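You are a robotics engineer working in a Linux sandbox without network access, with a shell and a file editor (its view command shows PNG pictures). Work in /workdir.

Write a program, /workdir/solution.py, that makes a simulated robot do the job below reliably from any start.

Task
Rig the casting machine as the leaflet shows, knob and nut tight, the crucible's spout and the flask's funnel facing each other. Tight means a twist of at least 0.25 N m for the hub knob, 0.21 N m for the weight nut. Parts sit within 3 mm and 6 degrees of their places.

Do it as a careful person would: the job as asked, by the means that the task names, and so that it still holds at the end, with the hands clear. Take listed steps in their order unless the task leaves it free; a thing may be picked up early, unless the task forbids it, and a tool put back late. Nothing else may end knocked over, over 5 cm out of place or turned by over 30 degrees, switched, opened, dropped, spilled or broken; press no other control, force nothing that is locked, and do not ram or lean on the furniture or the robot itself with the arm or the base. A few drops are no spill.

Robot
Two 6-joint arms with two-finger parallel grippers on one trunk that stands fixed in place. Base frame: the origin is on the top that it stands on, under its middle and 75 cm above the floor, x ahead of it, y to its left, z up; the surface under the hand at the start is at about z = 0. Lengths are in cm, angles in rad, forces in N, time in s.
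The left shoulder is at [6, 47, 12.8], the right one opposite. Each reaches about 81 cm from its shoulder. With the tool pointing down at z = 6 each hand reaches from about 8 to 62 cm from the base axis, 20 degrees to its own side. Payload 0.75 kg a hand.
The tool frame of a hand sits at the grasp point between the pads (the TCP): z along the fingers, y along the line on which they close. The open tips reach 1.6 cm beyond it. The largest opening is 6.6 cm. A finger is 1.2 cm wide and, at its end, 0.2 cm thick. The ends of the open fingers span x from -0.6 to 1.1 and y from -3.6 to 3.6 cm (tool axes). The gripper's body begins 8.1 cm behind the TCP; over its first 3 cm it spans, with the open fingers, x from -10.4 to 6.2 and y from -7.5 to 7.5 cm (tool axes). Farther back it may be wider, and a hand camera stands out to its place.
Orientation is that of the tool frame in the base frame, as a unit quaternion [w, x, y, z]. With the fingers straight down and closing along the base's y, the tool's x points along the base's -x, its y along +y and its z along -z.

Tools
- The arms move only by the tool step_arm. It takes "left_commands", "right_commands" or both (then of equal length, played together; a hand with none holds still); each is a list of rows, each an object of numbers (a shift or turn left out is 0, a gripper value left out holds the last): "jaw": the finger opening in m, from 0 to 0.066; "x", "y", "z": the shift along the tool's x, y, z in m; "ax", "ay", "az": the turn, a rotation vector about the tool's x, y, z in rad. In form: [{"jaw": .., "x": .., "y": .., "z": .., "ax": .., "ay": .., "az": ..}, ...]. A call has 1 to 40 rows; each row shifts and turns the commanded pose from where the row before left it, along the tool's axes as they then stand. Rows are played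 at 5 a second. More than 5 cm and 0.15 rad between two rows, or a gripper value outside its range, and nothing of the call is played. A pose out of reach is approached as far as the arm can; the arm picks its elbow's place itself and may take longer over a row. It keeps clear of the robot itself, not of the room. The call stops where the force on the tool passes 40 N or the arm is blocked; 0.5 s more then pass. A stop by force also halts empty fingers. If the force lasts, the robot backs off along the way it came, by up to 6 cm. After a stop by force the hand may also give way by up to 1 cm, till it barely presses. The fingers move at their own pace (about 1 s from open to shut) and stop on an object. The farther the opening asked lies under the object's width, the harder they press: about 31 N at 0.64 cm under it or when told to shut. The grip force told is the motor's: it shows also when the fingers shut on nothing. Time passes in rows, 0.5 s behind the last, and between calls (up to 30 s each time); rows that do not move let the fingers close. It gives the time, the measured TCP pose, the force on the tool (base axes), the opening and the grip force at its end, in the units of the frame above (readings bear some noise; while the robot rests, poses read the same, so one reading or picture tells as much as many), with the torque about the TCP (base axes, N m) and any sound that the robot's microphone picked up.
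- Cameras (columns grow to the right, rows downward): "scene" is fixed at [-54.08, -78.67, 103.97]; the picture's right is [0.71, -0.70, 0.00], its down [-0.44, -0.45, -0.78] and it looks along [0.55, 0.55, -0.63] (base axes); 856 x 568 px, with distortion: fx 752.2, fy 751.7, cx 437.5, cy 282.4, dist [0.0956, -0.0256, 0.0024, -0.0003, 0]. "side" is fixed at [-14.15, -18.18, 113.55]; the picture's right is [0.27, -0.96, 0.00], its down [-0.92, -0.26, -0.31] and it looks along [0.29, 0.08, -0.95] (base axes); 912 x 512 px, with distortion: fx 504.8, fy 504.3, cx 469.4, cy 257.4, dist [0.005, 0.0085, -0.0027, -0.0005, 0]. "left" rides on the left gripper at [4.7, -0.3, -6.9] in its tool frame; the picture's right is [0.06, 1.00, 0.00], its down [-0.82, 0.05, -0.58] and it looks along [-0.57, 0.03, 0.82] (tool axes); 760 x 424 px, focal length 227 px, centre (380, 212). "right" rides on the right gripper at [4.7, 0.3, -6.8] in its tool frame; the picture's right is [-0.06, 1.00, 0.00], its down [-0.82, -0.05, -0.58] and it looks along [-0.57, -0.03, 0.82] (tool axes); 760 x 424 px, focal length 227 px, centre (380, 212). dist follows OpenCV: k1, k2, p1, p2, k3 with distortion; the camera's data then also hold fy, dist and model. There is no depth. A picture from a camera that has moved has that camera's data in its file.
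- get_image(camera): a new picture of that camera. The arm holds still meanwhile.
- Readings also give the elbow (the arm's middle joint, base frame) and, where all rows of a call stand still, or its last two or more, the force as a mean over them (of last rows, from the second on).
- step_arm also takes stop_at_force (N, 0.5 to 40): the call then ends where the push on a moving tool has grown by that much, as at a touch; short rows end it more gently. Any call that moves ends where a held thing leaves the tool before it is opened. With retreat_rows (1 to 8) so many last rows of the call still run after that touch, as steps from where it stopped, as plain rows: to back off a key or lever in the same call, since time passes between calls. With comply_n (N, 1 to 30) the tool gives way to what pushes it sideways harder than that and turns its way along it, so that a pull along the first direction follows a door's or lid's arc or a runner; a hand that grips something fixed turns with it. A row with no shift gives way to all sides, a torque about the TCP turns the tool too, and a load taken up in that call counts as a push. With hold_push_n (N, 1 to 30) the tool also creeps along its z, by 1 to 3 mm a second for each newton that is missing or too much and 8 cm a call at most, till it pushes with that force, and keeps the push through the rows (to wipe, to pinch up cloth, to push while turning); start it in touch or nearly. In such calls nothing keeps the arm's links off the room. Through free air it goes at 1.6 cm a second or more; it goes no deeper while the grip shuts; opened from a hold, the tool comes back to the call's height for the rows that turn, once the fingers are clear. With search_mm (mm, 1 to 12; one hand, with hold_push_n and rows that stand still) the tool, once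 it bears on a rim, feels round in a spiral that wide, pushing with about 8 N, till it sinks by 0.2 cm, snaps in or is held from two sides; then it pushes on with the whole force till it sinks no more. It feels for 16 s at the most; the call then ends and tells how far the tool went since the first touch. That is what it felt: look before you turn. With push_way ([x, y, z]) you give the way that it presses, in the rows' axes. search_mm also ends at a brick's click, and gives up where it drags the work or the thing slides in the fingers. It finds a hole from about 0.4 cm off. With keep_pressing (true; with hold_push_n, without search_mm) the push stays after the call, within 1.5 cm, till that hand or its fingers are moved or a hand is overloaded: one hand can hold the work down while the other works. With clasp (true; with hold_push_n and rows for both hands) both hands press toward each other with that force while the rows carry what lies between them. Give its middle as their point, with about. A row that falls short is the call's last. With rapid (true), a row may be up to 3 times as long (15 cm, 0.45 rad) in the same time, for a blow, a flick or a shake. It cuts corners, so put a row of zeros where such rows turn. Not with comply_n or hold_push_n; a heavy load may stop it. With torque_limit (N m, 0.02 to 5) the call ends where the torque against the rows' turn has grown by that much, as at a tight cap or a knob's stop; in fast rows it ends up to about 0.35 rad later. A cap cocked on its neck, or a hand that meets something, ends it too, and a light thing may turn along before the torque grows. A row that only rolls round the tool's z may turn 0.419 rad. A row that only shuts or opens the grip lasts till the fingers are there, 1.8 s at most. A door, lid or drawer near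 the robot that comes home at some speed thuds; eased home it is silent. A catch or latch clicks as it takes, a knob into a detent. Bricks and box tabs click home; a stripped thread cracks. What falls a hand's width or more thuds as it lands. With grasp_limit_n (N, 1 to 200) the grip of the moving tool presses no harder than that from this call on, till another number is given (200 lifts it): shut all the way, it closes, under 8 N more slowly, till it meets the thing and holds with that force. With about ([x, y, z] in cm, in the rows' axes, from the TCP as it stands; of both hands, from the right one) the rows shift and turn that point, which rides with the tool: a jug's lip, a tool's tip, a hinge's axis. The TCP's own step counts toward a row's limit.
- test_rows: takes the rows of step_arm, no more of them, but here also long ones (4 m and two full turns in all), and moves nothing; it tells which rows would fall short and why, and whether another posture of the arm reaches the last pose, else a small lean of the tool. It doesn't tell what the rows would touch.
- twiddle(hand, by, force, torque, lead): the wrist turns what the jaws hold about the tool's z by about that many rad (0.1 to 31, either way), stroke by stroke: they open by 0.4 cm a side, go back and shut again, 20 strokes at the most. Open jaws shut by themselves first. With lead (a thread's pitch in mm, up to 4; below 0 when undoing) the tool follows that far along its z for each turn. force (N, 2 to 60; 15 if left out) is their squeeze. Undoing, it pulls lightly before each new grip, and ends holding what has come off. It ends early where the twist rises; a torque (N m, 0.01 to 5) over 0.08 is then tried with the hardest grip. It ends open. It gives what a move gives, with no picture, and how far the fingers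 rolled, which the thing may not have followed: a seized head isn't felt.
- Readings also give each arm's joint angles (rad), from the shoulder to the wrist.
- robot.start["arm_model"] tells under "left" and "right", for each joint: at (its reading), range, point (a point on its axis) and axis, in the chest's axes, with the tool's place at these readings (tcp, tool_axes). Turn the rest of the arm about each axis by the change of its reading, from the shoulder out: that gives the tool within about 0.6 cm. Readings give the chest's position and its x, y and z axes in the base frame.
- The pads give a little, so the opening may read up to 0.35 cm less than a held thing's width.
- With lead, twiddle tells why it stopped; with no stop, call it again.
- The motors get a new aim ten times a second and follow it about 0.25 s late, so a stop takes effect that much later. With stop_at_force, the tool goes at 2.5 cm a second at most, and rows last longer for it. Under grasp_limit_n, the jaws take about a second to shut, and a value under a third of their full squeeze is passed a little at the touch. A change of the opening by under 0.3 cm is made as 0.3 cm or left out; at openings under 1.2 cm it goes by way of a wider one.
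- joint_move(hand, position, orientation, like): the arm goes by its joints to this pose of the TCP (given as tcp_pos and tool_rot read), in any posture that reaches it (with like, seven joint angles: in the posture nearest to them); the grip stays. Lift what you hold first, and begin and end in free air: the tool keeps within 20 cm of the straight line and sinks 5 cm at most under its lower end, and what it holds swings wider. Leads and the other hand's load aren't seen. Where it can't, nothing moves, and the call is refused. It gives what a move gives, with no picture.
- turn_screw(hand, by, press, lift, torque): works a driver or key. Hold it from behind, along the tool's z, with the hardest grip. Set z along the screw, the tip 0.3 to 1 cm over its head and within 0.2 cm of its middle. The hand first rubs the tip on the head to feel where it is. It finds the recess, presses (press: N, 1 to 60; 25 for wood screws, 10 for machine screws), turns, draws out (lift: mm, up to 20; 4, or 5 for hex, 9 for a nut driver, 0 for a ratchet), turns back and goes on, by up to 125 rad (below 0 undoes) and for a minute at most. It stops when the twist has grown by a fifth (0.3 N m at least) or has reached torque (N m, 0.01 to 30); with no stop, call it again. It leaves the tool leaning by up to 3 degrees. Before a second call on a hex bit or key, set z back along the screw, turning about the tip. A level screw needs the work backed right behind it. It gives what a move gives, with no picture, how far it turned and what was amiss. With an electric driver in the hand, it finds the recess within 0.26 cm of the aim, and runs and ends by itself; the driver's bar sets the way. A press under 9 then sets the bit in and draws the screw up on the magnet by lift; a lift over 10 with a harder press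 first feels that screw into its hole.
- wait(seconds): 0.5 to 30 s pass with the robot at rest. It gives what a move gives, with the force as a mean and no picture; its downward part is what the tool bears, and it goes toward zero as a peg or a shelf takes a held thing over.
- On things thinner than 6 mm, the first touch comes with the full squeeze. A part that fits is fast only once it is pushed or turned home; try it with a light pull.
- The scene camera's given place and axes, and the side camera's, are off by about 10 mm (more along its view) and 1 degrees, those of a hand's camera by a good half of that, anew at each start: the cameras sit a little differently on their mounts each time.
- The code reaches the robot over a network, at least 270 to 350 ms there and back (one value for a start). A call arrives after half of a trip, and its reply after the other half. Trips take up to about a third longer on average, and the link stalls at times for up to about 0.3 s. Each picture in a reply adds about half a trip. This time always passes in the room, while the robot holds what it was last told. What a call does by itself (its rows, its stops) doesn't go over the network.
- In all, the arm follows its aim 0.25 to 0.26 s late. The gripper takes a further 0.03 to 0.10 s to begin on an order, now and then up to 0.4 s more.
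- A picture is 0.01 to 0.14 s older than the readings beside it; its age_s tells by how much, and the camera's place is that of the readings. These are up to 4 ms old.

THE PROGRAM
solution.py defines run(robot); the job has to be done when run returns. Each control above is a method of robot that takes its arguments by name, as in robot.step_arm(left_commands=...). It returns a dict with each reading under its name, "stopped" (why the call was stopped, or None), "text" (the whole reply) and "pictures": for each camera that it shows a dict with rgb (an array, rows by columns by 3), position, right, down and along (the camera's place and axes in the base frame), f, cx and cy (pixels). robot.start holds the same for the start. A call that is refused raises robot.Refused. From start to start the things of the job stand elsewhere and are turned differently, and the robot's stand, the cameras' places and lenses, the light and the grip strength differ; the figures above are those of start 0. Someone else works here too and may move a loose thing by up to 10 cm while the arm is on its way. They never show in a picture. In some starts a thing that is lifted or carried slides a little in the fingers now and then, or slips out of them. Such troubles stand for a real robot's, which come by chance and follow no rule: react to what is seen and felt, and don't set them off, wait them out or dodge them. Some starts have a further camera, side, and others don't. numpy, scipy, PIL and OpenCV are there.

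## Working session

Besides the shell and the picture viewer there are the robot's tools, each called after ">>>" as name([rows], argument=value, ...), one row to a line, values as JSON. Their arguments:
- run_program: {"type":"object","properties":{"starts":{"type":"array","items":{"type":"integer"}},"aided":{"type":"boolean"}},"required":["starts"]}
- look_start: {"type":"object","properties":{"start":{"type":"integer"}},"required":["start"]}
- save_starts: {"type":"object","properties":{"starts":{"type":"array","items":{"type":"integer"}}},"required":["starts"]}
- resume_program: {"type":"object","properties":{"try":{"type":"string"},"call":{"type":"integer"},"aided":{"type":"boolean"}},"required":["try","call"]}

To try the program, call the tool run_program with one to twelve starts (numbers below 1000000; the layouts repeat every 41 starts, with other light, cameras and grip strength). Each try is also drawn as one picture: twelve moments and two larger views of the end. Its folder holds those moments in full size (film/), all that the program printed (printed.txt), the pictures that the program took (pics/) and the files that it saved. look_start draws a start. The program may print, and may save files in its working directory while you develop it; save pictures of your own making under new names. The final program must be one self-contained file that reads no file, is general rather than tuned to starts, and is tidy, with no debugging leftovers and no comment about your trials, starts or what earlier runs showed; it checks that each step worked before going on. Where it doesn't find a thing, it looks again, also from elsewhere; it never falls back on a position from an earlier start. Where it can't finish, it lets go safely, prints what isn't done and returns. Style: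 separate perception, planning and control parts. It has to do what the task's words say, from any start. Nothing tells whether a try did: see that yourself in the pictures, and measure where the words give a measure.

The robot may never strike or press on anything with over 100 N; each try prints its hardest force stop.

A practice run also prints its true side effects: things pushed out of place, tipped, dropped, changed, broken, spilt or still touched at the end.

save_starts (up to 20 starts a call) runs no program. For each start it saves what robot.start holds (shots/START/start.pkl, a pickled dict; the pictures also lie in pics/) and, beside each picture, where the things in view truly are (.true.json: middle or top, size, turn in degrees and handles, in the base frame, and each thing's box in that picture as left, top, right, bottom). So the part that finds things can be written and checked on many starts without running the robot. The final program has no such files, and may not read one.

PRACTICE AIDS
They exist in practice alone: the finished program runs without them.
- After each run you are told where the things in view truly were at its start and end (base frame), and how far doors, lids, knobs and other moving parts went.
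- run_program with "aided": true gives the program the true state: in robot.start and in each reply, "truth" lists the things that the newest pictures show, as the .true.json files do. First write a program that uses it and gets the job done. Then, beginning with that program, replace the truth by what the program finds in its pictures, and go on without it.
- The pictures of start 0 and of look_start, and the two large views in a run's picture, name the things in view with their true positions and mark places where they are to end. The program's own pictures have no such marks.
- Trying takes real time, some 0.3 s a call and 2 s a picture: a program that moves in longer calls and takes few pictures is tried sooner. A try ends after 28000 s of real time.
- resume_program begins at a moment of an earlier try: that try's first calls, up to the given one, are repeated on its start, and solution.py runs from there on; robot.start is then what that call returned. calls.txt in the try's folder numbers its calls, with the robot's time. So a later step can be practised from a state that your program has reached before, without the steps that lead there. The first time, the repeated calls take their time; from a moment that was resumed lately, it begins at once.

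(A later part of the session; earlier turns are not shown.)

```bash
cd /workdir && wc -l src/*.py x_dev.py build.py && cat build.py && cat src/a_head.py src/b2_kinematics.py
```

```text
   106 src/a_head.py
   143 src/b1_shape.py
    95 src/b2_kinematics.py
   201 src/c_models.py
   371 src/d_view.py
    36 src/e_scene.py
   259 src/f_find.py
    86 src/g_track.py
   379 src/l_plan.py
   139 src/p_arm.py
   260 src/q_hand.py
   208 src/r_job.py
    58 x_dev.py
     5 build.py
  2346 total
import sys,glob
src=''.join(open(f).read() for f in sorted(glob.glob('/workdir/src/*.py')))
open('/workdir/lib.py','w').write(src+'\nD=mmdeg=state=TRUTH=lambda *a: None\n')
for f in sys.argv[1:]: src+='\n\n'+open(f).read()
open('/workdir/solution.py','w').write(src)
"""Rigs the centrifugal casting machine as its leaflet shows.

Lengths are in cm, angles in rad unless a name says otherwise; a pose is a 4 x 4 matrix.
"""
import collections
import contextlib
import copy
import functools
import itertools

import cv2
import numpy as np
from scipy.spatial import ConvexHull, cKDTree
from scipy.spatial.transform import Rotation

cv2.setNumThreads(1)


# ======================================================================================
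# Geometry
# ======================================================================================

X, Y, Z = np.eye(3)
FINGERS_DOWN = np.diag([-1.0, 1.0, -1.0])


def unit(v):
    v = np.asarray(v, float)
    return v / np.maximum(np.linalg.norm(v, axis=-1, keepdims=True), 1e-12)


def wrap(angle):
    return (angle + np.pi) % (2 * np.pi) - np.pi


def turn(rotvec):
    return cv2.Rodrigues(np.asarray(rotvec, float))[0]


def rotvec_of(matrix):
    return Rotation.from_matrix(matrix[:3, :3]).as_rotvec()


def pose(position=(0, 0, 0), rotation=None):
    out = np.eye(4)
    out[:3, 3] = position
    if rotation is not None:
        out[:3, :3] = rotation
    return out


def inverse(t):
    return pose(-t[:3, :3].T @ t[:3, 3], t[:3, :3].T)


def apply(t, points):
    return np.asarray(points, float) @ t[:3, :3].T + t[:3, 3]


def shifted(t, shift):
    return pose(t[:3, 3] + shift, t[:3, :3])


def nudged(t, change):
    """A pose shifted, and turned about its own origin, by six numbers in the outer axes."""
    return pose(t[:3, 3] + change[:3], turn(change[3:]) @ t[:3, :3])


def carried(lever):
    """The matrix that turns a body's nudge into the nudge of a point at the lever's end."""
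    return np.block([[np.eye(3), np.cross(np.eye(3), lever).T], [np.zeros((3, 3)), np.eye(3)]])


def difference(a, b):
    return np.r_[a[:3, 3] - b[:3, 3], rotvec_of(a[:3, :3] @ b[:3, :3].T)]


def swing(a, b):
    """The least rotation that takes direction a to direction b, as a rotation vector."""
    axis = np.cross(unit(a), unit(b))
    angle = np.arctan2(np.linalg.norm(axis), unit(a) @ unit(b))
    if np.linalg.norm(axis) < 1e-9:
        axis = np.cross(a, X if abs(unit(a)[0]) < 0.9 else Y)
    return unit(axis) * angle


def angle_between(a, b):
    return float(np.linalg.norm(swing(a, b)))


def heading(v):
    return float(np.arctan2(v[1], v[0]))


def tilt(t):
    return angle_between(t[:3, 2], Z)


def tool_pose(position, yaw, lean=(0, 0, 0)):
    """Fingers down, turned by yaw about the vertical and then leaned by a rotation vector."""
    return pose(position, turn(lean) @ turn(yaw * Z) @ FINGERS_DOWN)


def yaw_and_lean(tool):
    lean = swing(-Z, tool[:3, 2])
    return heading(turn(-lean) @ -tool[:3, 0]), lean


class Kinematics:
    """One arm's chain of six turning joints, from the model that the robot gives."""

    JOINTS = [0, 1, 3, 4, 5, 6]
    STRETCH, FOLD, SWING, BEND, ROLL = 59.6, 17.0, 1.333, (0.3, 2.12), 2.93

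    def __init__(self, start, side):
        model = start["arm_model"][side]
        chest = pose(start["chest position"], np.array(start["chest axes"]).T)
        self.rest = np.array(model["at"])[self.JOINTS]
        self.points = apply(chest, np.array(model["point"])[self.JOINTS])
        self.axes = unit(np.array(model["axis"])[self.JOINTS] @ chest[:3, :3].T)
        self.tool = chest @ pose(model["tcp"], Rotation.from_matrix(np.array(model["tool_axes"]).T).as_matrix())
        self.shoulder = self.points[1]
        self.upper, self.fore, self.hand = np.linalg.norm(np.diff([*self.points[[1, 2, 4]], self.tool[:3, 3]], axis=0), axis=1)

    def corrected(self, errors):
        """This chain with six offsets of its joints, a shift and a lean of its foot, and a misplaced tool."""
        foot = nudged(pose(self.shoulder), np.r_[errors[6:11], 0]) @ pose(-self.shoulder)
        true = copy.copy(self)
        true.rest, true.points, true.axes = self.rest - errors[:6], apply(foot, self.points), self.axes @ foot[:3, :3].T
        true.tool = foot @ self.tool @ nudged(np.eye(4), errors[11:])
        true.shoulder = true.points[1]
        return true

    def forward(self, q):
        """The tool's pose and the Jacobian at joint angles q."""
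        t = np.eye(4)
        axes, points = [], []
        for axis, point, change in zip(self.axes, self.points, q - self.rest):
            axes.append(t[:3, :3] @ axis)
            points.append(apply(t, point))
            r = turn(axis * change)
            t = t @ pose(point - r @ point, r)
        t = t @ self.tool
        return t, np.vstack([np.cross(axes, t[:3, 3] - np.array(points)).T, np.array(axes).T])

    def solve(self, goal, q):
        """Joint angles for a tool pose, starting from the nearby posture q."""
        q = np.array(q, float)
        for _ in range(25):
            t, jacobian = self.forward(q)
            error = np.r_[goal[:3, 3] - t[:3, 3], rotvec_of(goal[:3, :3] @ t[:3, :3].T)]
            if np.abs(error).max() < 1e-5:
                break
            q += np.clip(np.linalg.solve(jacobian.T @ jacobian + 1e-6 * np.eye(6), jacobian.T @ error), -0.2, 0.2)
        return q

    def wrist(self, tools):
        return tools[..., :3, 3] - self.hand * tools[..., :3, 2]

    def bearing(self, tool):
        return heading(self.wrist(tool) - self.shoulder)

    @property
    def outward(self):
        """The normal of the upright plane through the shoulder past which the arm would meet the robot's body."""
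        inward = unit(np.cross(self.axes[0], self.points[4] - self.shoulder))
        return -turn(self.axes[0] * (self.SWING - self.rest[0])) @ inward

    def wrist_angles(self, tools):
        """How far the hand is bent from the forearm, and how far it is rolled, for an array of poses."""
        to = self.wrist(tools) - self.shoulder
        span, out = np.linalg.norm(to, axis=-1), np.hypot(to[..., 0], to[..., 1])
        cosine = (span ** 2 + self.fore ** 2 - self.upper ** 2) / (2 * span * self.fore)
        slope = np.arctan2(out, to[..., 2]) + np.arccos(np.clip(cosine, -1, 1))
        forearm = unit(to * [1, 1, 0]) * np.sin(slope)[..., None] + Z * np.cos(slope)[..., None]
        x, y, z = np.moveaxis(np.einsum("...i,...ij->...j", forearm, tools[..., :3, :3]), -1, 0)
        return np.arccos(np.clip(z, -1, 1)), np.arctan2(-y, -x)

    def leeway(self, tools):
        """How far each pose lies inside the arm's reach; a tenth of a radian at the wrist counts as 1 cm."""
        to, (bend, roll) = self.wrist(tools) - self.shoulder, self.wrist_angles(tools)
        return np.min([self.STRETCH - np.linalg.norm(to, axis=-1), np.hypot(to[..., 0], to[..., 1]) - self.FOLD,
                       to @ self.outward, 10 * (bend - self.BEND[0]), 10 * (self.BEND[1] - bend), 10 * (self.ROLL - abs(roll))], axis=0)

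    def roll(self, tool):
        """How far the tool is turned about the vertical from the arm's own plane."""
        wrist_roll = self.wrist_angles(tool)[1]
        return wrist_roll + wrap(yaw_and_lean(tool)[0] - self.bearing(tool) - wrist_roll)

    def path(self, start, goal, step, step_angle):
        """Poses along the straight line, with the wrist rolling the way that its range allows."""
        lean0, lean1 = yaw_and_lean(start)[1], yaw_and_lean(goal)[1]
        roll0, roll1 = self.roll(start), self.roll(goal)
        swept = abs(roll1 - roll0 + wrap(self.bearing(goal) - self.bearing(start))) + np.linalg.norm(lean1 - lean0)
        count = int(max(1, np.ceil(np.linalg.norm(goal[:3, 3] - start[:3, 3]) / step), np.ceil(swept / step_angle)))
        poses = []
        for s in np.arange(1, count + 1) / count:
            position, lean = (1 - s) * start[:3, 3] + s * goal[:3, 3], (1 - s) * lean0 + s * lean1
            bearing = self.bearing(tool_pose(position, 0, lean))
            poses.append(tool_pose(position, bearing + (1 - s) * roll0 + s * roll1, lean))
        return poses
```

```bash
cd /workdir && cat src/l_plan.py
```

```text
# ======================================================================================
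# Planning
# ======================================================================================

TURNS = np.arange(24) * np.pi / 12
PITCHES, ROLLS = np.radians(np.array(list(itertools.product((0, -7, 7, -14, 14), (0, -15, 15, -28, 28, -37, 37, -44, 44)))).T[::-1])
UNFIT = 1e3
LENS = np.array([4.7, 0, -6.9, 1])


def least(costs):
    return tuple(map(int, np.unravel_index(np.argmin(costs), costs.shape)))


class Grip:
    """The ways to hold a kind of part: a table of tool poses in its frame, by lean and by turn.

    The pads meet the part at the point at, with the tips staying at the height floor or over it.
    They lie square on it at the given turns (in steps of TURNS, and opposite to them) and with no
    roll; at the turns askew, or rolled by up to roll, they hold it well enough to set it down
    elsewhere. From standoff farther back the tips are clear of it.
    """

    def __init__(self, kind, at, floor, width, turns=range(12), askew=(), roll=0.0, standoff=2.5, squeeze=200):
        self.kind, self.at, self.width, self.standoff, self.squeeze = kind, np.array(at, float), width, standoff, squeeze
        self.opening = min(width + 1.2, 6.6)
        self.costs = np.add.outer(np.where(abs(ROLLS) > roll, UNFIT, 25 * abs(ROLLS)),
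                                  [0 if i % 12 in turns else 7 if i % 12 in askew else UNFIT for i in range(len(TURNS))])
        self.square = self.costs == 0
        self.poses = np.array([[pose(self.at, turn(angle * Z)) @ grasp for angle in TURNS]
                               for grasp in map(self.grasp, PITCHES, ROLLS, itertools.repeat(self.at[2] - floor))])

    def grasp(self, pitch, roll, depth):
        depth -= 0.53 * abs(np.sin(pitch)) + self.opening / 2 * abs(np.sin(roll))
        inset = np.clip(depth / np.cos(pitch), 0.2, 1.6)
        contact = pose(max(0.0, inset * np.cos(pitch) - depth) * Z, FINGERS_DOWN @ turn(roll * X) @ turn(pitch * Y))
        return contact @ pose([-PAD, 0, inset - 1.6])

    def nearest(self, hold, among=True):
        """The way of holding that is most like a hold (the part's pose in the tool's frame)."""
        return least(np.where(among, -np.einsum("...ij,ji", self.poses[..., :3, :3], hold[:3, :3]), UNFIT))

    def squared(self, hold):
        """A hold as it is once the pads have turned the part square to them and drawn it to their middle."""
        across = hold[:3, :3] @ self.poses[self.nearest(hold, self.square)][:3, 1]
        contact = apply(hold, self.at)
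        return pose(contact * [1, 0, 1], turn(swing(across, Y))) @ pose(-contact) @ hold


GRIPS = {grip.kind: grip for grip in (
    Grip(BAR, (BAR_BALANCE, 0, 0.7), 0.2, 3.6, turns=[0], roll=0.13),
    Grip(WASHER, (0, 0, 0.5), 0.2, 3.0),
    Grip(KNOB, (0, 0, 1.5), 0.35, 4.0, standoff=3.0),
    Grip(WEIGHT, (0, 0, 0.8), 0.3, 4.6),
    Grip(NUT, (0, 0, 1.1), 0.25, 3.0),
    Grip(CARRIAGE, (0, 0, 0.6), 0.2, 4.8, turns=[0, 6], askew=[1, 5, 7, 11], standoff=2.8),
    Grip(CRADLE, (0, 0, 1.6), 0.6, 5.2, turns=[0], askew=[1, 11], roll=0.25, standoff=3.2),
    Grip(FLASK, (0, 0, 0), -0.6, 5.0, turns=[0], roll=0.25, standoff=4.2),
    Grip(CRUCIBLE, (0, 0, 3.65), 2.5, 4.85, turns=[0, 1, 2, 10, 11], askew=[3, 9], roll=0.13, squeeze=15),
    Grip(ROD, (0, 0, 9.2), 8.3, 1.4, standoff=2.8))}


class Step:
    """One step of the leaflet: a part goes down to a place on its carrier, and meets it entry above that.

    twist is the torque that makes it tight, shove the way that it is pushed last, nose the angle by
    which its hole has to lead on the way down lest it lock, and slack how far off it may seem to rest.
    """

    def __init__(self, kind, carrier, place, entry, twist=0.0, shove=0.0, nose=0.0, slack=0.28):
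        self.kind, self.carrier, self.place, self.entry = kind, carrier, np.array(place, float), entry
        self.twist, self.shove, self.nose, self.slack = twist, shove, nose, slack
        self.period = 2 * np.pi if kind is FLASK else kind.period

    def target(self, carrier, angle=0.0):
        return carrier @ pose(self.place, turn(angle * Z))


def on_spindle(kind, z, **more):
    return Step(kind, BASE, (0, 0, z), SPINDLE_TOP - z, **more)


def on_stud(kind, z, **more):
    return Step(kind, BAR, (STUD, 0, z), STUD_TOP - z, **more)


STEPS = [on_spindle(BAR, HUB_TOP, nose=0.008, slack=0.42),
         on_spindle(WASHER, HUB_TOP + BAR_THICKNESS),
         on_spindle(KNOB, HUB_TOP + BAR_THICKNESS + 0.8, twist=0.25),
         *(on_stud(WEIGHT, BAR_THICKNESS + 1.4 * i) for i in range(WEIGHT.count)),
         on_stud(NUT, BAR_THICKNESS + 1.4 * WEIGHT.count, twist=0.21),
         Step(CARRIAGE, BAR, (CARRIAGE_AT, 0, BAR_THICKNESS), 0.8),
         Step(CRADLE, BAR, (CRADLE_AT, 0, BAR_THICKNESS), 0.8),
         Step(FLASK, BAR, (PLATE_AT - 0.03 - FLASK_END, 0, BAR_THICKNESS + 3.62), 0.5, shove=0.55),
         Step(CRUCIBLE, BAR, (CARRIAGE_AT, 0, BAR_THICKNESS + 0.9), 0.9),
         Step(ROD, BASE, (*SOCKET, 1.0), SOCKET_TOP - 1.0)]


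def shortfall(gap, wanted):
    return np.maximum(wanted - gap, 0)


def backed(tools, by):
    """Tool poses drawn back along their own axes."""
    return tools @ pose(-by * Z)


def lifted(tools, by):
    return pose(by * Z) @ tools


def grasp_costs(kins, grip, where, obstacles, rise, wanted):
    """How awkward it is for each arm to hold a part at where in the wanted ways, to let go and to lift it by rise."""
    tools = where @ grip.poses
    stages = tools, backed(tools, grip.standoff), lifted(tools, rise)
    leeway = np.array([np.min([kin.leeway(stage) for stage in stages], axis=0) for kin in kins])
    costs = np.where(wanted & (leeway > 0.1) & (tools[..., 2, 2] < -0.55), shortfall(leeway, 2.0), UNFIT)
    chosen = costs.min(axis=0) < UNFIT
    if chosen.any():
        tips, body = (np.min([shape.clearance(stage[chosen], obstacles) for stage in stages], axis=0)
                      for shape in (finger_sweep(grip.width, grip.opening), HAND))
        costs[:, chosen] += 2 * shortfall(tips, 0.5) + 40 * shortfall(tips, 0.08) + 2 * shortfall(body, 1.6) + 15 * shortfall(body, 0.5)
    return costs + 2 * np.arccos(np.clip(-tools[..., 2, 2], -1, 1)) ** 2


def by_turn(costs):
    """A table of grasp costs as it would be with the part turned by each of TURNS."""
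    return np.array([np.roll(costs, -k, axis=2) for k in range(len(TURNS))])


def blindness(step, target, bodies):
    """For each way of holding, the share of a step's entry that the bodies hide from the hand's camera."""
    hover = lifted(target, step.entry + 0.6)
    lenses = (hover @ GRIPS[step.kind].poses @ LENS)[..., :3]
    hidden = [np.any([shape.hides(apply(inverse(where), spot), apply(inverse(where), lenses.reshape(-1, 3)))
                      for shape, where in bodies], axis=0)
              for spot in hover[:3, 3] + lattice((0.7, 0.7, 0), 0.7)]
    return np.mean(hidden, axis=0).reshape(lenses.shape[:2])


def mount_costs(kins, step, target, obstacles, bodies):
    """grasp_costs at a step's place, each way of holding taking the best of the turns at which the part fits there.

    Also gives that turn.
    """
    grip = GRIPS[step.kind]
    wanted = grip.square & (PITCHES * step.twist == 0)[:, None]
    costs = grasp_costs(kins, grip, target, obstacles, step.entry + 2.0, wanted) + (abs(np.sign(PITCHES)) + 4 * PITCHES ** 2)[:, None]
    costs += 12 * blindness(step, target, bodies)
    if step.twist:
        costs += np.array([0.3 * shortfall(kin.wrist_angles(target @ grip.poses)[1], 0) for kin in kins])
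    stride = max(1, round(step.period / TURNS[1]))
    options = by_turn(costs)[::stride]
    return options.min(axis=0), TURNS[::stride][options.argmin(axis=0)]


class Move:
    """One carry: an arm takes a thing in one way (lean, turn), and mounts it at an angle or sets it down at a spot."""

    def __init__(self, cost, thing, choice, angle=None, spot=None):
        self.cost, self.thing, self.choice, self.angle, self.spot = cost, thing, choice, angle, spot
        self.arm, self.way = choice[0], choice[1:]


def cheapest(moves):
    return min(moves, key=lambda move: move.cost)


class Planner:
    """Chooses which arm carries which part where."""

    RELAY = 4.0

    def __init__(self, scene):
        self.scene, self.setbacks = scene, {}

    @property
    def kins(self):
        return [eye.kin for eye in self.scene.eyes]

    def pending(self, kind=None):
        return [step for step in STEPS if step not in self.scene.mounted and kind in (None, step.kind)]

    def target(self, step, angle=0.0):
        bar = self.scene.mounted.get(STEPS[0])
        carrier = self.scene.base.pose if step.carrier is BASE else bar.pose if bar else self.target(STEPS[0])
        return step.target(carrier, angle)

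    def future(self, until=None):
        """The bodies that will have been mounted before a step, or at the end."""
        return [(step.kind.shape, self.target(step)) for step in itertools.takewhile(lambda step: step is not until, self.pending())]

    def offset(self, step, where):
        """How far a part at where lies from a step's place, and the turn in which it comes nearest to that place."""
        angle = heading((inverse(self.target(step)) @ where)[:3, 0])
        angle = step.period * round(angle / step.period) if step.period else angle
        return difference(where, self.target(step, angle)), angle

    def guided(self, step, where):
        """Whether a part at where has entered a step's place, and only has to go home."""
        off = self.offset(step, where)[0]
        return np.hypot(*off[:2]) < 0.3 + step.shove and -0.3 < off[2] < step.entry - 0.1 and np.linalg.norm(off[3:]) < 0.12

    def seated(self, step, where):
        off = self.offset(step, where)[0]
        return np.linalg.norm(off[:3]) < step.slack and np.linalg.norm(off[3:]) < (0.09 if step.period else 0.2)

    def rise(self, thing):
        """How far a thing has to be lifted to be free."""
        return max([3.0] + [self.target(step)[2, 3] + step.entry + 1.5 - thing.pose[2, 3] for step in STEPS
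                            if np.linalg.norm((self.target(step) - thing.pose)[:2, 3]) < 1.5])

    def note_setback(self, move):
        """Makes the ways of taking a thing that are like a failed one dearer."""
        likeness = np.outer(np.exp(-np.hypot(PITCHES - PITCHES[move.way[0]], ROLLS - ROLLS[move.way[0]]) / 0.3),
                            np.exp(-abs(wrap(TURNS - TURNS[move.way[1]])) / 0.5))
        self.setbacks.setdefault(move.thing, np.zeros((len(self.kins), *likeness.shape)))[move.arm] += 2 * likeness

    def pick_costs(self, thing, gone=(), more=()):
        """grasp_costs where a thing lies, with some other things gone and more bodies there."""
        grip, gone = GRIPS[thing.kind], [thing, *gone]
        costs = grasp_costs(self.kins, grip, thing.pose, self.scene.obstacles(gone, more), self.rise(thing), grip.costs < UNFIT)
        over = [apply(other.pose, other.shape.skin) for other in self.scene.loose() if other not in gone]
        over += [apply(where, shape.skin) for shape, where in more] + [[-9 * Z]]
        lift = thing.shape.clearance(np.array([lifted(thing.pose, by) for by in (1, 2, 3)]), cKDTree(np.vstack(over))).min()
        return costs + grip.costs + self.setbacks.get(thing, 0) + 15 * (lift < -0.25)

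    def mount_costs(self, step, thing):
        """mount_costs for a thing as they will be when its step comes."""
        future = self.future(step)
        earlier = [other for other in self.scene.loose() if other is thing or self.order(other) < STEPS.index(step)]
        return mount_costs(self.kins, step, self.target(step), self.scene.obstacles(earlier, future), self.scene.bodies(earlier) + future)

    def order(self, thing):
        """The number of the last step that may take a thing."""
        return max(i for i, step in enumerate(STEPS) if step.kind is thing.kind)

    def choose(self, step):
        """The next carry on the way to a step."""
        moves = []
        for thing in self.scene.loose(step.kind):
            picks, (mounts, angles) = self.pick_costs(thing), self.mount_costs(step, thing)
            if self.guided(step, thing.pose):
                angle = self.offset(step, thing.pose)[1]
                choice = least(picks + UNFIT * ~GRIPS[step.kind].square + UNFIT * abs(PITCHES * step.twist)[:, None])
                return Move(picks[choice], thing, choice, angle=angle)
            choice = least(picks + mounts)
            moves.append(Move((picks + mounts)[choice], thing, choice, angle=angles[choice]))
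            if moves[-1].cost > picks.min() + mounts.min() + self.RELAY:
                moves.append(self.relay(thing, picks, mounts))
        return step is STEPS[0] and self.rescue() or self.unblocked(cheapest(moves))

    def rescue(self):
        """A carry that takes a part from where the rigged machine would stand in the hand's way, if there is one."""
        for thing in self.scene.loose():
            earlier = [other for other in self.scene.loose() if self.order(other) < self.order(thing)]
            then = self.pick_costs(thing, earlier, self.future(STEPS[self.order(thing)])).min()
            if then > self.RELAY and then > self.pick_costs(thing, earlier).min() + self.RELAY:
                move = self.unblocked(self.aside(thing))
                D("  rescue", thing.kind.name, "%.1f %.1f" % (then, move.cost), move.thing.kind.name)
                if move.cost < then:
                    return move
        return None

    def unblocked(self, move, depth=2):
        """A move, or one that first takes away a part that hinders it."""
        thing, moves = move.thing, [move]
        near = [other for other in self.scene.loose() if other is not thing
                and np.linalg.norm(other.middle - thing.middle) < other.shape.ball[1] + thing.shape.ball[1] + 8]
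        if depth and move.cost > self.RELAY and near:
            hindered, free = self.pick_costs(thing).min(), self.pick_costs(thing, near).min()
            for other in near if hindered > free + self.RELAY else ():
                gain = max(hindered - self.pick_costs(thing, [other]).min(),
                           0.5 * (self.pick_costs(thing, set(near) - {other}).min() - free))
                if gain > self.RELAY:
                    moves.append(self.unblocked(self.aside(other), depth - 1))
                    moves[-1].cost += move.cost - gain
        return cheapest(moves)

    def aside(self, thing, picks=None):
        """The best carry of a thing to a free spot, from where it can be mounted later."""
        mounts = self.mount_costs(self.pending(thing.kind)[0], thing)[0]
        return self.relay(thing, self.pick_costs(thing) if picks is None else picks, mounts - mounts.min())

    def resting_place(self, arm, thing, hold):
        """A free spot for what an arm holds."""
        picks = np.full((len(self.kins), *GRIPS[thing.kind].costs.shape), UNFIT)
        picks[arm][GRIPS[thing.kind].nearest(hold)] = 0
        return self.aside(thing, picks).spot

    def spots(self, thing, obstacles, arms):
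        """Free spots on the table for a thing, within reach of the given arms; the handiest first."""
        top = cv2.erode(self.scene.top.astype(np.uint8), np.ones((25, 25))) > 0
        spots = np.pad(Plan.SPOTS[::5, ::5][top[::5, ::5]], ((0, 0), (0, 1)))
        room = cKDTree(obstacles.data[:, :2]).query(spots[:, :2])[0] - thing.kind.patch[1] / 2
        tools = np.array([[tool_pose(spot + 5 * Z, heading(spot - kin.shoulder)) for spot in spots] for kin in self.kins])
        leeway = np.min([self.kins[arm].leeway(tools[arm]) for arm in arms], axis=0)
        costs = (shortfall(room, 7) + 10 * shortfall(room, 2.5) + 2 * shortfall(leeway, 4) + 0.3 * shortfall(spots[:, 0], 18)
                 + 0.02 * np.linalg.norm(spots - thing.core, axis=1))
        for _ in range(6):
            yield spots[np.argmin(costs)]
            costs[np.linalg.norm(spots - spots[np.argmin(costs)], axis=1) < 5] = np.inf

    def relay(self, thing, picks, onward):
        """The best carry to a free spot, given the costs of the picks here and of what follows a pick there."""
        grip, obstacles, moves = GRIPS[thing.kind], self.scene.obstacles([thing], self.future()), []
        level = pose(-grip.at * [1, 1, 0] - thing.shape.lowest(np.eye(3)) * Z)
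        leans = np.any(picks < picks.min() + 3, axis=(0, 2)) | np.any(onward < onward.min() + 3, axis=(0, 2))
        for spot in self.spots(thing, obstacles, {least(picks)[0], least(onward)[0]}):
            places = np.array([pose(spot, turn(angle * Z)) @ level for angle in TURNS])
            there = by_turn(grasp_costs(self.kins, grip, places[0], obstacles, 3.0, leans[:, None]))
            room = thing.shape.clearance(lifted(places, 1.5), obstacles)
            first, second = picks + there, (there + onward).min(axis=(1, 2, 3)) + 20 * shortfall(room, 1.4)
            k = np.argmin(first.min(axis=(1, 2, 3)) + second)
            moves.append(Move(first[k].min() + second[k] + self.RELAY, thing, least(first[k]), spot=places[k]))
        return cheapest(moves)


def viewpoints(eye, point, obstacles, toward=None):
    """Tool poses from which the hand camera sees a point from nearby, the best first.

    With toward they see it at a slant, from that way or from the opposite one.
    """
    ahead = (7, 10) if toward is not None else (-1, 4)
    tools = np.array([tool_pose(point + turn(yaw * Z) @ [-by, side, up], yaw) for yaw in TURNS for by in ahead
                      for side in (-8, 0, 8) for up in (7, 11, 16)])
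    tools = tools[eye.kin.leeway(tools) > 0.5]
    if len(tools):
        room = np.min([shape.clearance(tools, obstacles) for shape in (HAND, finger_sweep(0.0, 7.0))], axis=0)
        sights = (tools @ eye.mount)[:, :3, 3] - point
        seen = np.einsum("ni,nij->nj", -unit(sights), tools[:, :3, :3])
        behind = (np.arctan2(-seen[:, 0], seen[:, 2]) > 0.4) & (abs(seen[:, 1]) > 0.1)
        costs = 0.1 * np.linalg.norm(sights, axis=1) + (0 if toward is None else 8 * shortfall(abs(unit(sights) @ toward), 0.65))
        return [tools[i] for i in np.argsort(costs) if room[i] > 2.5 and not behind[i]]
    return []


def pulled_in(kin, tool, margin=0.5):
    """The pose, drawn toward or pushed away from the shoulder until the arm reaches it; None if it never does."""
    tool = shifted(tool, shortfall((kin.wrist(tool) - kin.shoulder) @ kin.outward, margin + 0.1) * kin.outward)
    out = unit(np.cross(kin.outward, np.cross(kin.wrist(tool) - kin.shoulder, kin.outward)) * [1, 1, 0]
               if (kin.wrist(tool) - kin.shoulder) @ kin.outward < 3 else (kin.wrist(tool) - kin.shoulder) * [1, 1, 0])
    for by in sorted(np.arange(-25, 15, 0.5), key=abs):
        if kin.leeway(shifted(tool, by * out)) >= margin:
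            return shifted(tool, by * out)
    return None


def route(kin, start, goal, obstacles, gap, load=None):
    """The shortest of some ways between two poses that keeps the hand and its load (shape, pose) clear."""
    bodies = [(HAND, np.eye(4)), (finger_sweep(0.0, float(np.ceil(gap))), np.eye(4))] + ([load] if load else [])

    def room(poses):
        return np.min([shape.clearance(poses @ local, obstacles) for shape, local in bodies], axis=0)

    wanted = min(2.5, *(room(np.array([start, goal])) - 0.05))
    best, best_cost = None, np.inf
    for height, radius in [(None, None)] + [(h, r) for h in (12, 16, 20, 24, 28) for r in (None, 40, 30)]:
        stops = [pulled_in(kin, lifted(end, max(height - end[2, 3], 0)), min(0.5, kin.leeway(end)))
                 for end in (start, goal)] if height else []
        if any(stop is None for stop in stops):
            continue
        if radius:
            middle = kin.path(*stops, 3.0, 0.1)
            middle = middle[len(middle) // 2]
            out = (kin.wrist(middle) - kin.shoulder) * [1, 1, 0]
            stops.insert(1, shifted(middle, radius * unit(out) - out))
        legs = zip([start] + stops, stops + [goal])
        poses = np.array([t for a, b in legs if np.abs(a - b).max() > 1e-3 for t in kin.path(a, b, 2.5, 0.105)] or [goal])
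        ends = np.min([np.linalg.norm(poses[:, :3, 3] - end[:3, 3], axis=1) for end in (start, goal)], axis=0)
        cost = (shortfall(room(poses), np.minimum(wanted + 0.25 * ends, 2.5)).max()
                + 5 * shortfall(kin.leeway(poses), min(0, kin.leeway(start))).max())
        if cost < best_cost - 0.05:
            best, best_cost = poses, cost
        if cost == 0:
            break
    return best, best_cost
```

```bash
cd /workdir && cat src/p_arm.py src/q_hand.py
```

```text
# ======================================================================================
# Control
# ======================================================================================

class Trouble(Exception):
    """Something did not go as planned."""


class Arm:
    """Moves one arm, making up for the sag and the friction of its soft joints.

    Each joint trails its motor's aim by an amount that depends on the way it last moved, so
    the aim is led by that amount.
    """

    OPEN, PLAY, RUN_UP = 6.6, 0.001, 0.007

    def __init__(self, robot, side):
        self.robot, self.side = robot, side
        self.model = Kinematics(robot.start, side)
        self.read(robot.start)
        self.ways = np.zeros(6)
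        self.aim = self.q + self.lead(self.q)
        picture = robot.start["pictures"][side]
        axes = Rotation.from_matrix(np.column_stack([picture[key] for key in ("right", "down", "along")])).as_matrix()
        self.eye = Eye(self.model, inverse(self.model.forward(self.q)[0]) @ pose(picture["position"], axes))

    @property
    def kin(self):
        return self.eye.kin

    @property
    def tool(self):
        return self.kin.forward(self.q)[0]

    def picture(self):
        return self.robot.get_image(camera=self.side)["pictures"][self.side]

    def read(self, reply):
        """Notes the readings; the joints read coarsely, so the tool's position serves to refine them."""
        self.reply = reply
        q = np.array(reply[self.side + "_joint angles"])[Kinematics.JOINTS]
        tool, slopes = self.model.forward(q)
        slopes, rest = slopes[:3], reply[self.side + "_tcp_pos"] - tool[:3, 3]
        self.q = q + slopes.T @ np.linalg.solve(slopes @ slopes.T + 80 * np.eye(3), rest)
        self.gap = reply[self.side + "_finger_gap"]
        self.force = np.array(reply.get(self.side + "_mean force", reply[self.side + "_contact_force"]))

    def lead(self, q):
        """How far each motor's aim leads its joint."""
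        load = np.clip(q[1] + 0.15, -0.3, 0.6)
        sag = np.array([0, -13 - 11 * load, -7, 0, -3, 0])
        return 1e-3 * (sag + self.ways * np.array([4.5, 7 + 8 * load, 7, 2.2, 2.0, 6.0]))

    def joints_along(self, poses):
        return list(itertools.accumulate(poses, lambda q, t: self.kin.solve(t, q), initial=self.q))[1:]

    def aims_for(self, postures):
        """The aims that lead the joints through the postures; notes the way that each joint last turns in them."""
        mark = self.aim - self.lead(self.q)
        for q in postures:
            self.ways = np.where((abs(q - mark) > self.PLAY) & ((q - mark) * self.ways <= 0), np.sign(q - mark), self.ways)
            mark = np.where((q - mark) * self.ways > 0, q, mark)
            yield q + self.lead(q)

    @staticmethod
    def rows(step):
        """A step in the tool's frame as rows that are short enough."""
        shift, rotvec = step[:3, 3], rotvec_of(step)
        count = int(max(np.linalg.norm(shift) / 4.8, np.linalg.norm(rotvec) / 0.148)) + 1
        return [dict(zip(("x", "y", "z", "ax", "ay", "az"),
                         map(float, np.r_[turn(-rotvec * i / count) @ shift / 100, rotvec] / count)))
                for i in range(count)]

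    def send(self, aims, gap=None, rest=4, **options):
        """Gives the motors their aims one after the other; tells why that ended early, if it did."""
        aims = [self.aim, *aims]
        poses = [self.model.forward(aim)[0] for aim in aims]
        rows = [row for a, b in zip(poses, poses[1:]) for row in self.rows(inverse(a) @ b)] or [{}]
        if gap is not None:
            rows[0]["jaw"] = float(min(gap, self.OPEN)) / 100
        rows = [row or {"x": 0.0} for row in rows + [{}] * rest]
        for first in range(0, len(rows), 40):
            try:
                self.read(self.robot.step_arm(**{self.side + "_commands": rows[first:first + 40]}, **options))
            except self.robot.Refused as refusal:
                return str(refusal)
            if self.reply["stopped"] or "out of reach" in self.reply["text"]:
                self.aim, self.ways = self.q, np.zeros(6)
                return self.reply["stopped"] or "out of reach"
        self.aim = aims[-1]
        return ""

    def follow(self, postures, gap=None, rest=4, touching=False):
        """Leads the joints through the postures; if they end in free air, that tells where the motors aim."""
        stop = self.send(list(self.aims_for(postures)), gap, rest)
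        if stop:
            raise Trouble("the %s arm was held up (%s)" % (self.side, stop))
        if not touching:
            self.aim = self.q + self.lead(self.q)

    def relax(self):
        """Aims the motors at where the joints are, so that the tool pushes no more."""
        self.ways = np.zeros(6)
        self.send([self.q + self.lead(self.q)], rest=2)

    def move(self, goal, step=3.0, **options):
        """Moves the tool along a straight line, at step cm a row."""
        self.follow(self.joints_along(self.kin.path(self.tool, goal, step, 0.105)), **options)

    def approach(self, goal, start, **options):
        """Comes to goal slowly by way of start, so that each joint arrives from the same side every time."""
        first = self.joints_along(self.kin.path(self.tool, start, 1.5, 0.105))
        last = self.kin.solve(goal, first[-1])
        swept = last - first[-1]
        ways = np.where(swept < -self.PLAY / 2, -1, 1)
        extra = ways * shortfall(ways * swept, self.RUN_UP)
        count = int(np.linalg.norm(goal[:3, 3] - start[:3, 3]) / 0.8) + 3
        shares = 1 - np.linspace(1, 0, count + 1) ** 1.5
        line = self.joints_along([nudged(start, s * difference(goal, start)) for s in shares])
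        self.follow(first[:-1] + [line[0] - extra] + [q - (1 - s) * extra for q, s in zip(line, shares)], **options)

    def push(self, aims, rest=2):
        """Sends aims as they are."""
        stop = self.send(aims, rest=rest)
        if stop:
            raise Trouble("the %s arm was held up (%s)" % (self.side, stop))

    def shake(self):
        """Swings the tool a little to and fro in several directions, by the wrist alone."""
        roll, nod = 0.012 * np.eye(6)[3] / np.sin(self.kin.wrist_angles(self.tool)[0]), 0.012 * np.eye(6)[4]
        self.push([self.aim + share * way for way in (nod, roll, 0.7 * (nod + roll), 0.7 * (nod - roll))
                   for share in (0.5, 1, 0.5, 0, -0.5, -1, -0.5, 0)])

    def dipped(self, q, depth):
        """The posture in which the shoulder alone has lowered the tool by depth."""
        return q - np.eye(6)[1] * depth / self.kin.forward(q)[1][2, 1]


class Hand(Arm):
    """What one arm does with the parts.

    load is the thing that it holds, hold that thing's pose in the tool's frame, and aloft tells that nothing else bears it.
    """

    SWEEP = 2.65

    def __init__(self, robot, side):
        super().__init__(robot, side)
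        self.scene, self.load, self.hold, self.hold_known, self.aloft = None, None, None, False, False
        self.sign, self.parked = (1 if side == "left" else -1), False

    def look(self):
        """Takes a shot, and finds in it how the load lies in the fingers."""
        shot = Shot(self.picture(), self.eye, self.q, round(self.gap, 1))
        if self.load:
            self.check_grip()
            holds = [self.hold] if self.hold_known else [self.hold, GRIPS[self.load.kind].squared(self.hold)]
            fit = fit_held(self.scene, self.load, shot, holds, self.hold_known)
            if fit.support < 0.35:
                raise Trouble("the %s does not show in the fingers" % self.load.kind.name)
            self.hold, self.hold_known, self.load.pose = fit.pose, True, shot.tool @ fit.pose
            shot.blockers.append((self.load.shape, inverse(self.eye.mount) @ self.hold))
        return shot

    def check_grip(self):
        if not -0.9 < self.gap - GRIPS[self.load.kind].width < 0.55:
            raise Trouble("the fingers do not hold the %s squarely" % self.load.kind.name)

    def grip(self, squeeze=200):
        self.send([], 0.0, 2, grasp_limit_n=squeeze)

    def open(self, gap):
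        self.send([], gap, 2)

    def travel(self, goal, gap=None):
        """Goes to a pose by a way that keeps clear of everything known."""
        if goal is None:
            raise Trouble("the %s arm does not reach that far" % self.side)
        load = (self.load.shape, self.hold) if self.load else None
        poses, risk = route(self.kin, self.tool, goal, self.scene.obstacles([self.load]), max(self.gap, gap or 0), load)
        D("travel", len(poses), "risk %.2f" % risk, goal[:3, 3])
        if risk > 2.0:
            raise Trouble("the %s arm has no free way" % self.side)
        self.parked = False
        self.follow(self.joints_along(poses), gap)

    def park(self):
        if not self.parked:
            self.travel(tool_pose([28, 45 * self.sign, 30], 0), self.OPEN)
            self.parked = True

    def withdraw(self, by):
        """Draws the tool back along its axis, as far as the arm's reach allows."""
        for distance in np.arange(by, 0, -0.5):
            if self.kin.leeway(backed(self.tool, distance)) > min(0.1, self.kin.leeway(self.tool)):
                return self.move(backed(self.tool, distance), step=1.2)

    def pick(self, thing, way, rise):
        """Looks at a thing twice on the way down to it, takes it and lifts it; tells whether it was there."""
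        grip = GRIPS[thing.kind]

        def grasp(back=0.0):
            return backed(thing.pose @ grip.poses[way], back)

        self.travel(pulled_in(self.kin, grasp(grip.standoff + 5)), grip.opening)
        if not fit_loose(self.scene, thing, self.look(), 0.8):
            return False
        self.approach(grasp(grip.standoff), grasp(grip.standoff + 1))
        if not fit_loose(self.scene, thing, self.look(), 0.3):
            return False
        self.approach(grasp(), grasp(grip.standoff))
        D("at grasp", mmdeg(difference(self.tool, grasp())), state(self))
        self.load, self.hold, self.hold_known = thing, inverse(self.tool) @ thing.pose, False
        self.hold[1, 3] -= apply(self.hold, grip.at)[1]
        self.grip(grip.squeeze)
        D("closed", state(self))
        self.check_grip()
        if rise:
            self.lift(rise)
        self.look()
        return True

    def lift(self, by):
        self.aloft = True
        self.move(lifted(self.tool, by), step=0.7)

    def carry(self, where):
        """The tool's pose that has the load at where."""
        return where @ inverse(self.hold)

    def press(self, start, way, farthest, force=4.5):
        """Goes a way from a pose, in short stages, until it meets a force."""
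        free = self.force @ way
        for stage in np.array_split(np.arange(0.1, farthest + 0.1, 0.1), max(1, round(farthest / 0.35))):
            self.follow(self.joints_along([shifted(start, gone * way) for gone in stage]), rest=3, touching=True)
            behind = stage[-1] - (self.tool[:3, 3] - start[:3, 3]) @ way
            D("  press %.2f behind %.2f" % (stage[-1], behind), mmdeg(difference(self.tool, start)), state(self))
            if behind > 0.9 or behind > 0.15 and free - self.force @ way > force:
                return

    def steer(self, goal, force, guided=False):
        """Lowers the load to a point by the shoulder, in steps so small that no joint trembles; tells whether it met a force.

        Unless something guides the load, the wrist keeps it over that point.
        """
        free, slack = self.force[2], (self.tool @ self.hold)[2, 3] - goal[2] + 0.8
        for count in range(60):
            tool, jacobian = self.kin.forward(self.q)
            lever = tool[:3, :3] @ self.hold[:3, 3]
            miss = (goal - tool[:3, 3] - lever) * [not guided, not guided, 1]
            D("  steer", np.round(10 * miss, 1), state(self))
            if miss[2] > -0.02 or self.force[2] - free > force or slack < 0:
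                break
            down = 0.1 * (np.linalg.norm(miss[:2]) < 0.04 + 0.001 * count or miss[2] > -0.3)
            change, slack = np.zeros(6), slack - down
            change[[1, 3, 4]] = np.linalg.solve((carried(lever) @ jacobian)[:3, [1, 3, 4]],
                                                np.r_[np.clip(0.6 * miss[:2], -0.08, 0.08), -down])
            self.push([self.aim + change / 2, self.aim + change])
        return miss[2] <= -0.02

    def let_go(self):
        grip, self.load.pose, self.load, self.aloft = GRIPS[self.load.kind], self.tool @ self.hold, None, False
        self.relax()
        self.open(max(grip.opening, self.gap + 0.8))
        self.withdraw(grip.standoff + 1.5)

    def set_down(self, where):
        """Stands the load on the table."""
        self.travel(self.carry(lifted(where, 2.0)))
        with contextlib.suppress(Trouble):
            self.look()
        self.approach(self.carry(lifted(where, 0.8)), self.carry(lifted(where, 1.6)))
        self.press(self.tool, -Z, self.tool[2, 3] - self.carry(where)[2, 3] + 0.7, force=3.0)
        self.let_go()

    def sight(self, shaky=False):
        """Takes a shot and finds the machine in it."""
        shot = self.look()
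        if not fit_machine(self.scene, shot, shaky):
            raise Trouble("the machine does not show")
        return shot

    def enter(self, step, target):
        """Brings the load over its place by eye, and lowers it until it is guided; target() gives that place."""
        def over(height):
            return lifted(target() @ pose(-step.shove * X), step.entry + height)

        for height in (1.2, 0.65, 0.65, 0.65):
            goal = self.carry(over(height))
            self.approach(goal, self.kin.forward(self.dipped(self.kin.solve(goal, self.q), -0.7))[0])
            self.sight()
            miss = difference(over(0.6), self.load.pose) * [1, 1, 1, 1, 1, step.period > 0]
            D("hover", mmdeg(miss), state(self))
            if np.all(abs(miss) < [0.25, 0.25, 0.35, 0.015, 0.015, 0.015]):
                break
        if self.steer(over(-0.4)[:3, 3], 2.5):
            D("touched", mmdeg(difference(self.tool @ self.hold, over(0))), state(self))
            self.shake()
            self.steer(over(-0.4)[:3, 3], 1.5, guided=True)
        self.sight()
        D("entered", mmdeg(difference(self.load.pose, over(0))), state(self))
        return self.load.pose[2, 3] < over(-0.15)[2, 3] and angle_between(self.load.pose[:3, 2], target()[:3, 2]) < 0.1

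    def seat(self, step, target):
        """Slides the load down to its place, and tells whether it got there; a threaded one goes as far as its thread."""
        for attempt in range(6):
            place = target() @ pose(-step.shove * X, turn(-step.nose * Y))
            place = pose([*place[:2, 3], self.load.pose[2, 3]], place[:3, :3])
            self.relax()
            if attempt:
                self.move(self.carry(lifted(place, 0.1)), step=0.1, touching=True)
                self.ways[1] = 1
                self.push([self.aim + (self.q + self.lead(self.q) - self.aim) * np.eye(6)[1]])
                if self.steer(place[:3, 3] - 0.4 * Z, 3.0, guided=True):
                    self.shake()
                D("shaken", mmdeg(difference(self.tool @ self.hold, target())), state(self))
                place[2, 3] = (self.tool @ self.hold)[2, 3]
                self.relax()
            self.press(self.carry(place), -Z, place[2, 3] - target()[2, 3] + 0.7)
            self.sight()
            D("lowered", mmdeg(difference(self.load.pose, target())), state(self))
            if self.load.pose[2, 3] - target()[2, 3] < (step.entry - 0.25 if step.twist else 0.25):
                return True
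        return False

    def mount(self, step, target):
        """Brings the load to its place, or on down if it has entered already, and lets go of it there."""
        if self.aloft:
            self.travel(pulled_in(self.kin, self.carry(lifted(target() @ pose(-3 * step.shove * X), step.entry + 3.0)), 0.2))
        self.sight()
        for _ in range(6):
            if (not self.aloft or self.enter(step, target)) and self.seat(step, target):
                break
            self.lift(target()[2, 3] + step.entry + 1.5 - self.load.pose[2, 3])
            self.sight()
        else:
            raise Trouble("the %s does not go onto its place" % step.kind.name)
        self.aloft = False
        if step.shove:
            self.relax()
            self.press(self.tool, target()[:3, 0], step.shove + 0.7, force=5.0)
        if step.twist:
            self.screw(step, target)
        self.let_go()

    def rolling(self, axis, angle, pace, sink=0.0):
        """The postures in which the tool turns clockwise about a body's z axis, pace a row, and sinks along it."""
        shares = np.linspace(0, 1, int(abs(angle) / pace) + 2)[1:]
        return self.joints_along([axis @ pose(-s * sink * Z, turn(-s * angle * Z)) @ inverse(axis) @ self.tool for s in shares])

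    def regrip(self, step, target, roll):
        """Lets go of a threaded part, rolls the wrist back to an angle, and takes the part anew by eye."""
        part, grip, self.load = self.load, GRIPS[step.kind], None

        def grasp():
            place = lifted(target(), max(part.pose[2, 3] - target()[2, 3], 0.0)) @ grip.poses[0, 0]
            return target() @ pose(rotation=turn(heading(self.tool[:3, 0]) * Z - heading(place[:3, 0]) * Z)) @ inverse(target()) @ place

        self.open(grip.opening + 0.3)
        self.move(backed(grasp(), 0.3), step=0.5, rest=3)
        self.follow(self.rolling(target(), self.q[5] - roll, 0.12))
        shot = self.sight(shaky=True)
        if not fit_mounted(self.scene, part, [shot], lifted(target(), part.pose[2, 3] - target()[2, 3])):
            raise Trouble("the %s does not show on its thread" % step.kind.name)
        self.approach(grasp(), backed(grasp(), 0.6))
        D("regrip height %.2f" % (part.pose[2, 3] - target()[2, 3]), mmdeg(difference(self.tool, grasp())))
        self.load, self.hold = part, inverse(self.tool) @ part.pose
        self.grip()
        self.check_grip()

    def twist(self, target, angle, pace, torque):
        """Turns a threaded part on by an angle; tells whether its torque grew by so much on the way."""
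        postures = self.rolling(target(), angle, pace, THREAD * angle)
        stop = self.send(list(self.aims_for(postures)), rest=0, torque_limit=torque)
        D("twist", state(self), stop, mmdeg(difference(self.tool, self.kin.forward(postures[-1])[0])))
        if stop and "torque" not in stop:
            raise Trouble("the %s arm was held up (%s)" % (self.side, stop))
        return bool(stop)

    def screw(self, step, target):
        """Runs a threaded part down its thread stroke by stroke, and tightens it."""
        for _ in range(20):
            roll = self.q[5]
            met = self.twist(target, roll + self.SWEEP, 0.12, 0.12)
            self.load.pose = lifted(self.load.pose, -THREAD * (roll - self.q[5]))
            seated = met and self.load.pose[2, 3] - target()[2, 3] < 0.2
            self.regrip(step, target, np.clip(self.q[5] + 0.5, -1, 2.0) if seated else self.SWEEP)
            if seated:
                break
        else:
            raise Trouble("the %s does not run down its thread" % step.kind.name)
        for margin in (0.1, 0.1, 0.07, 0.05, 0.03, 0.03):
            if self.twist(target, 0.6, 0.03, step.twist + margin):
                return
            self.regrip(step, target, np.clip(self.q[5] + 0.5, -1, 2.0))
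        raise Trouble("the %s does not get tight" % step.kind.name)
```

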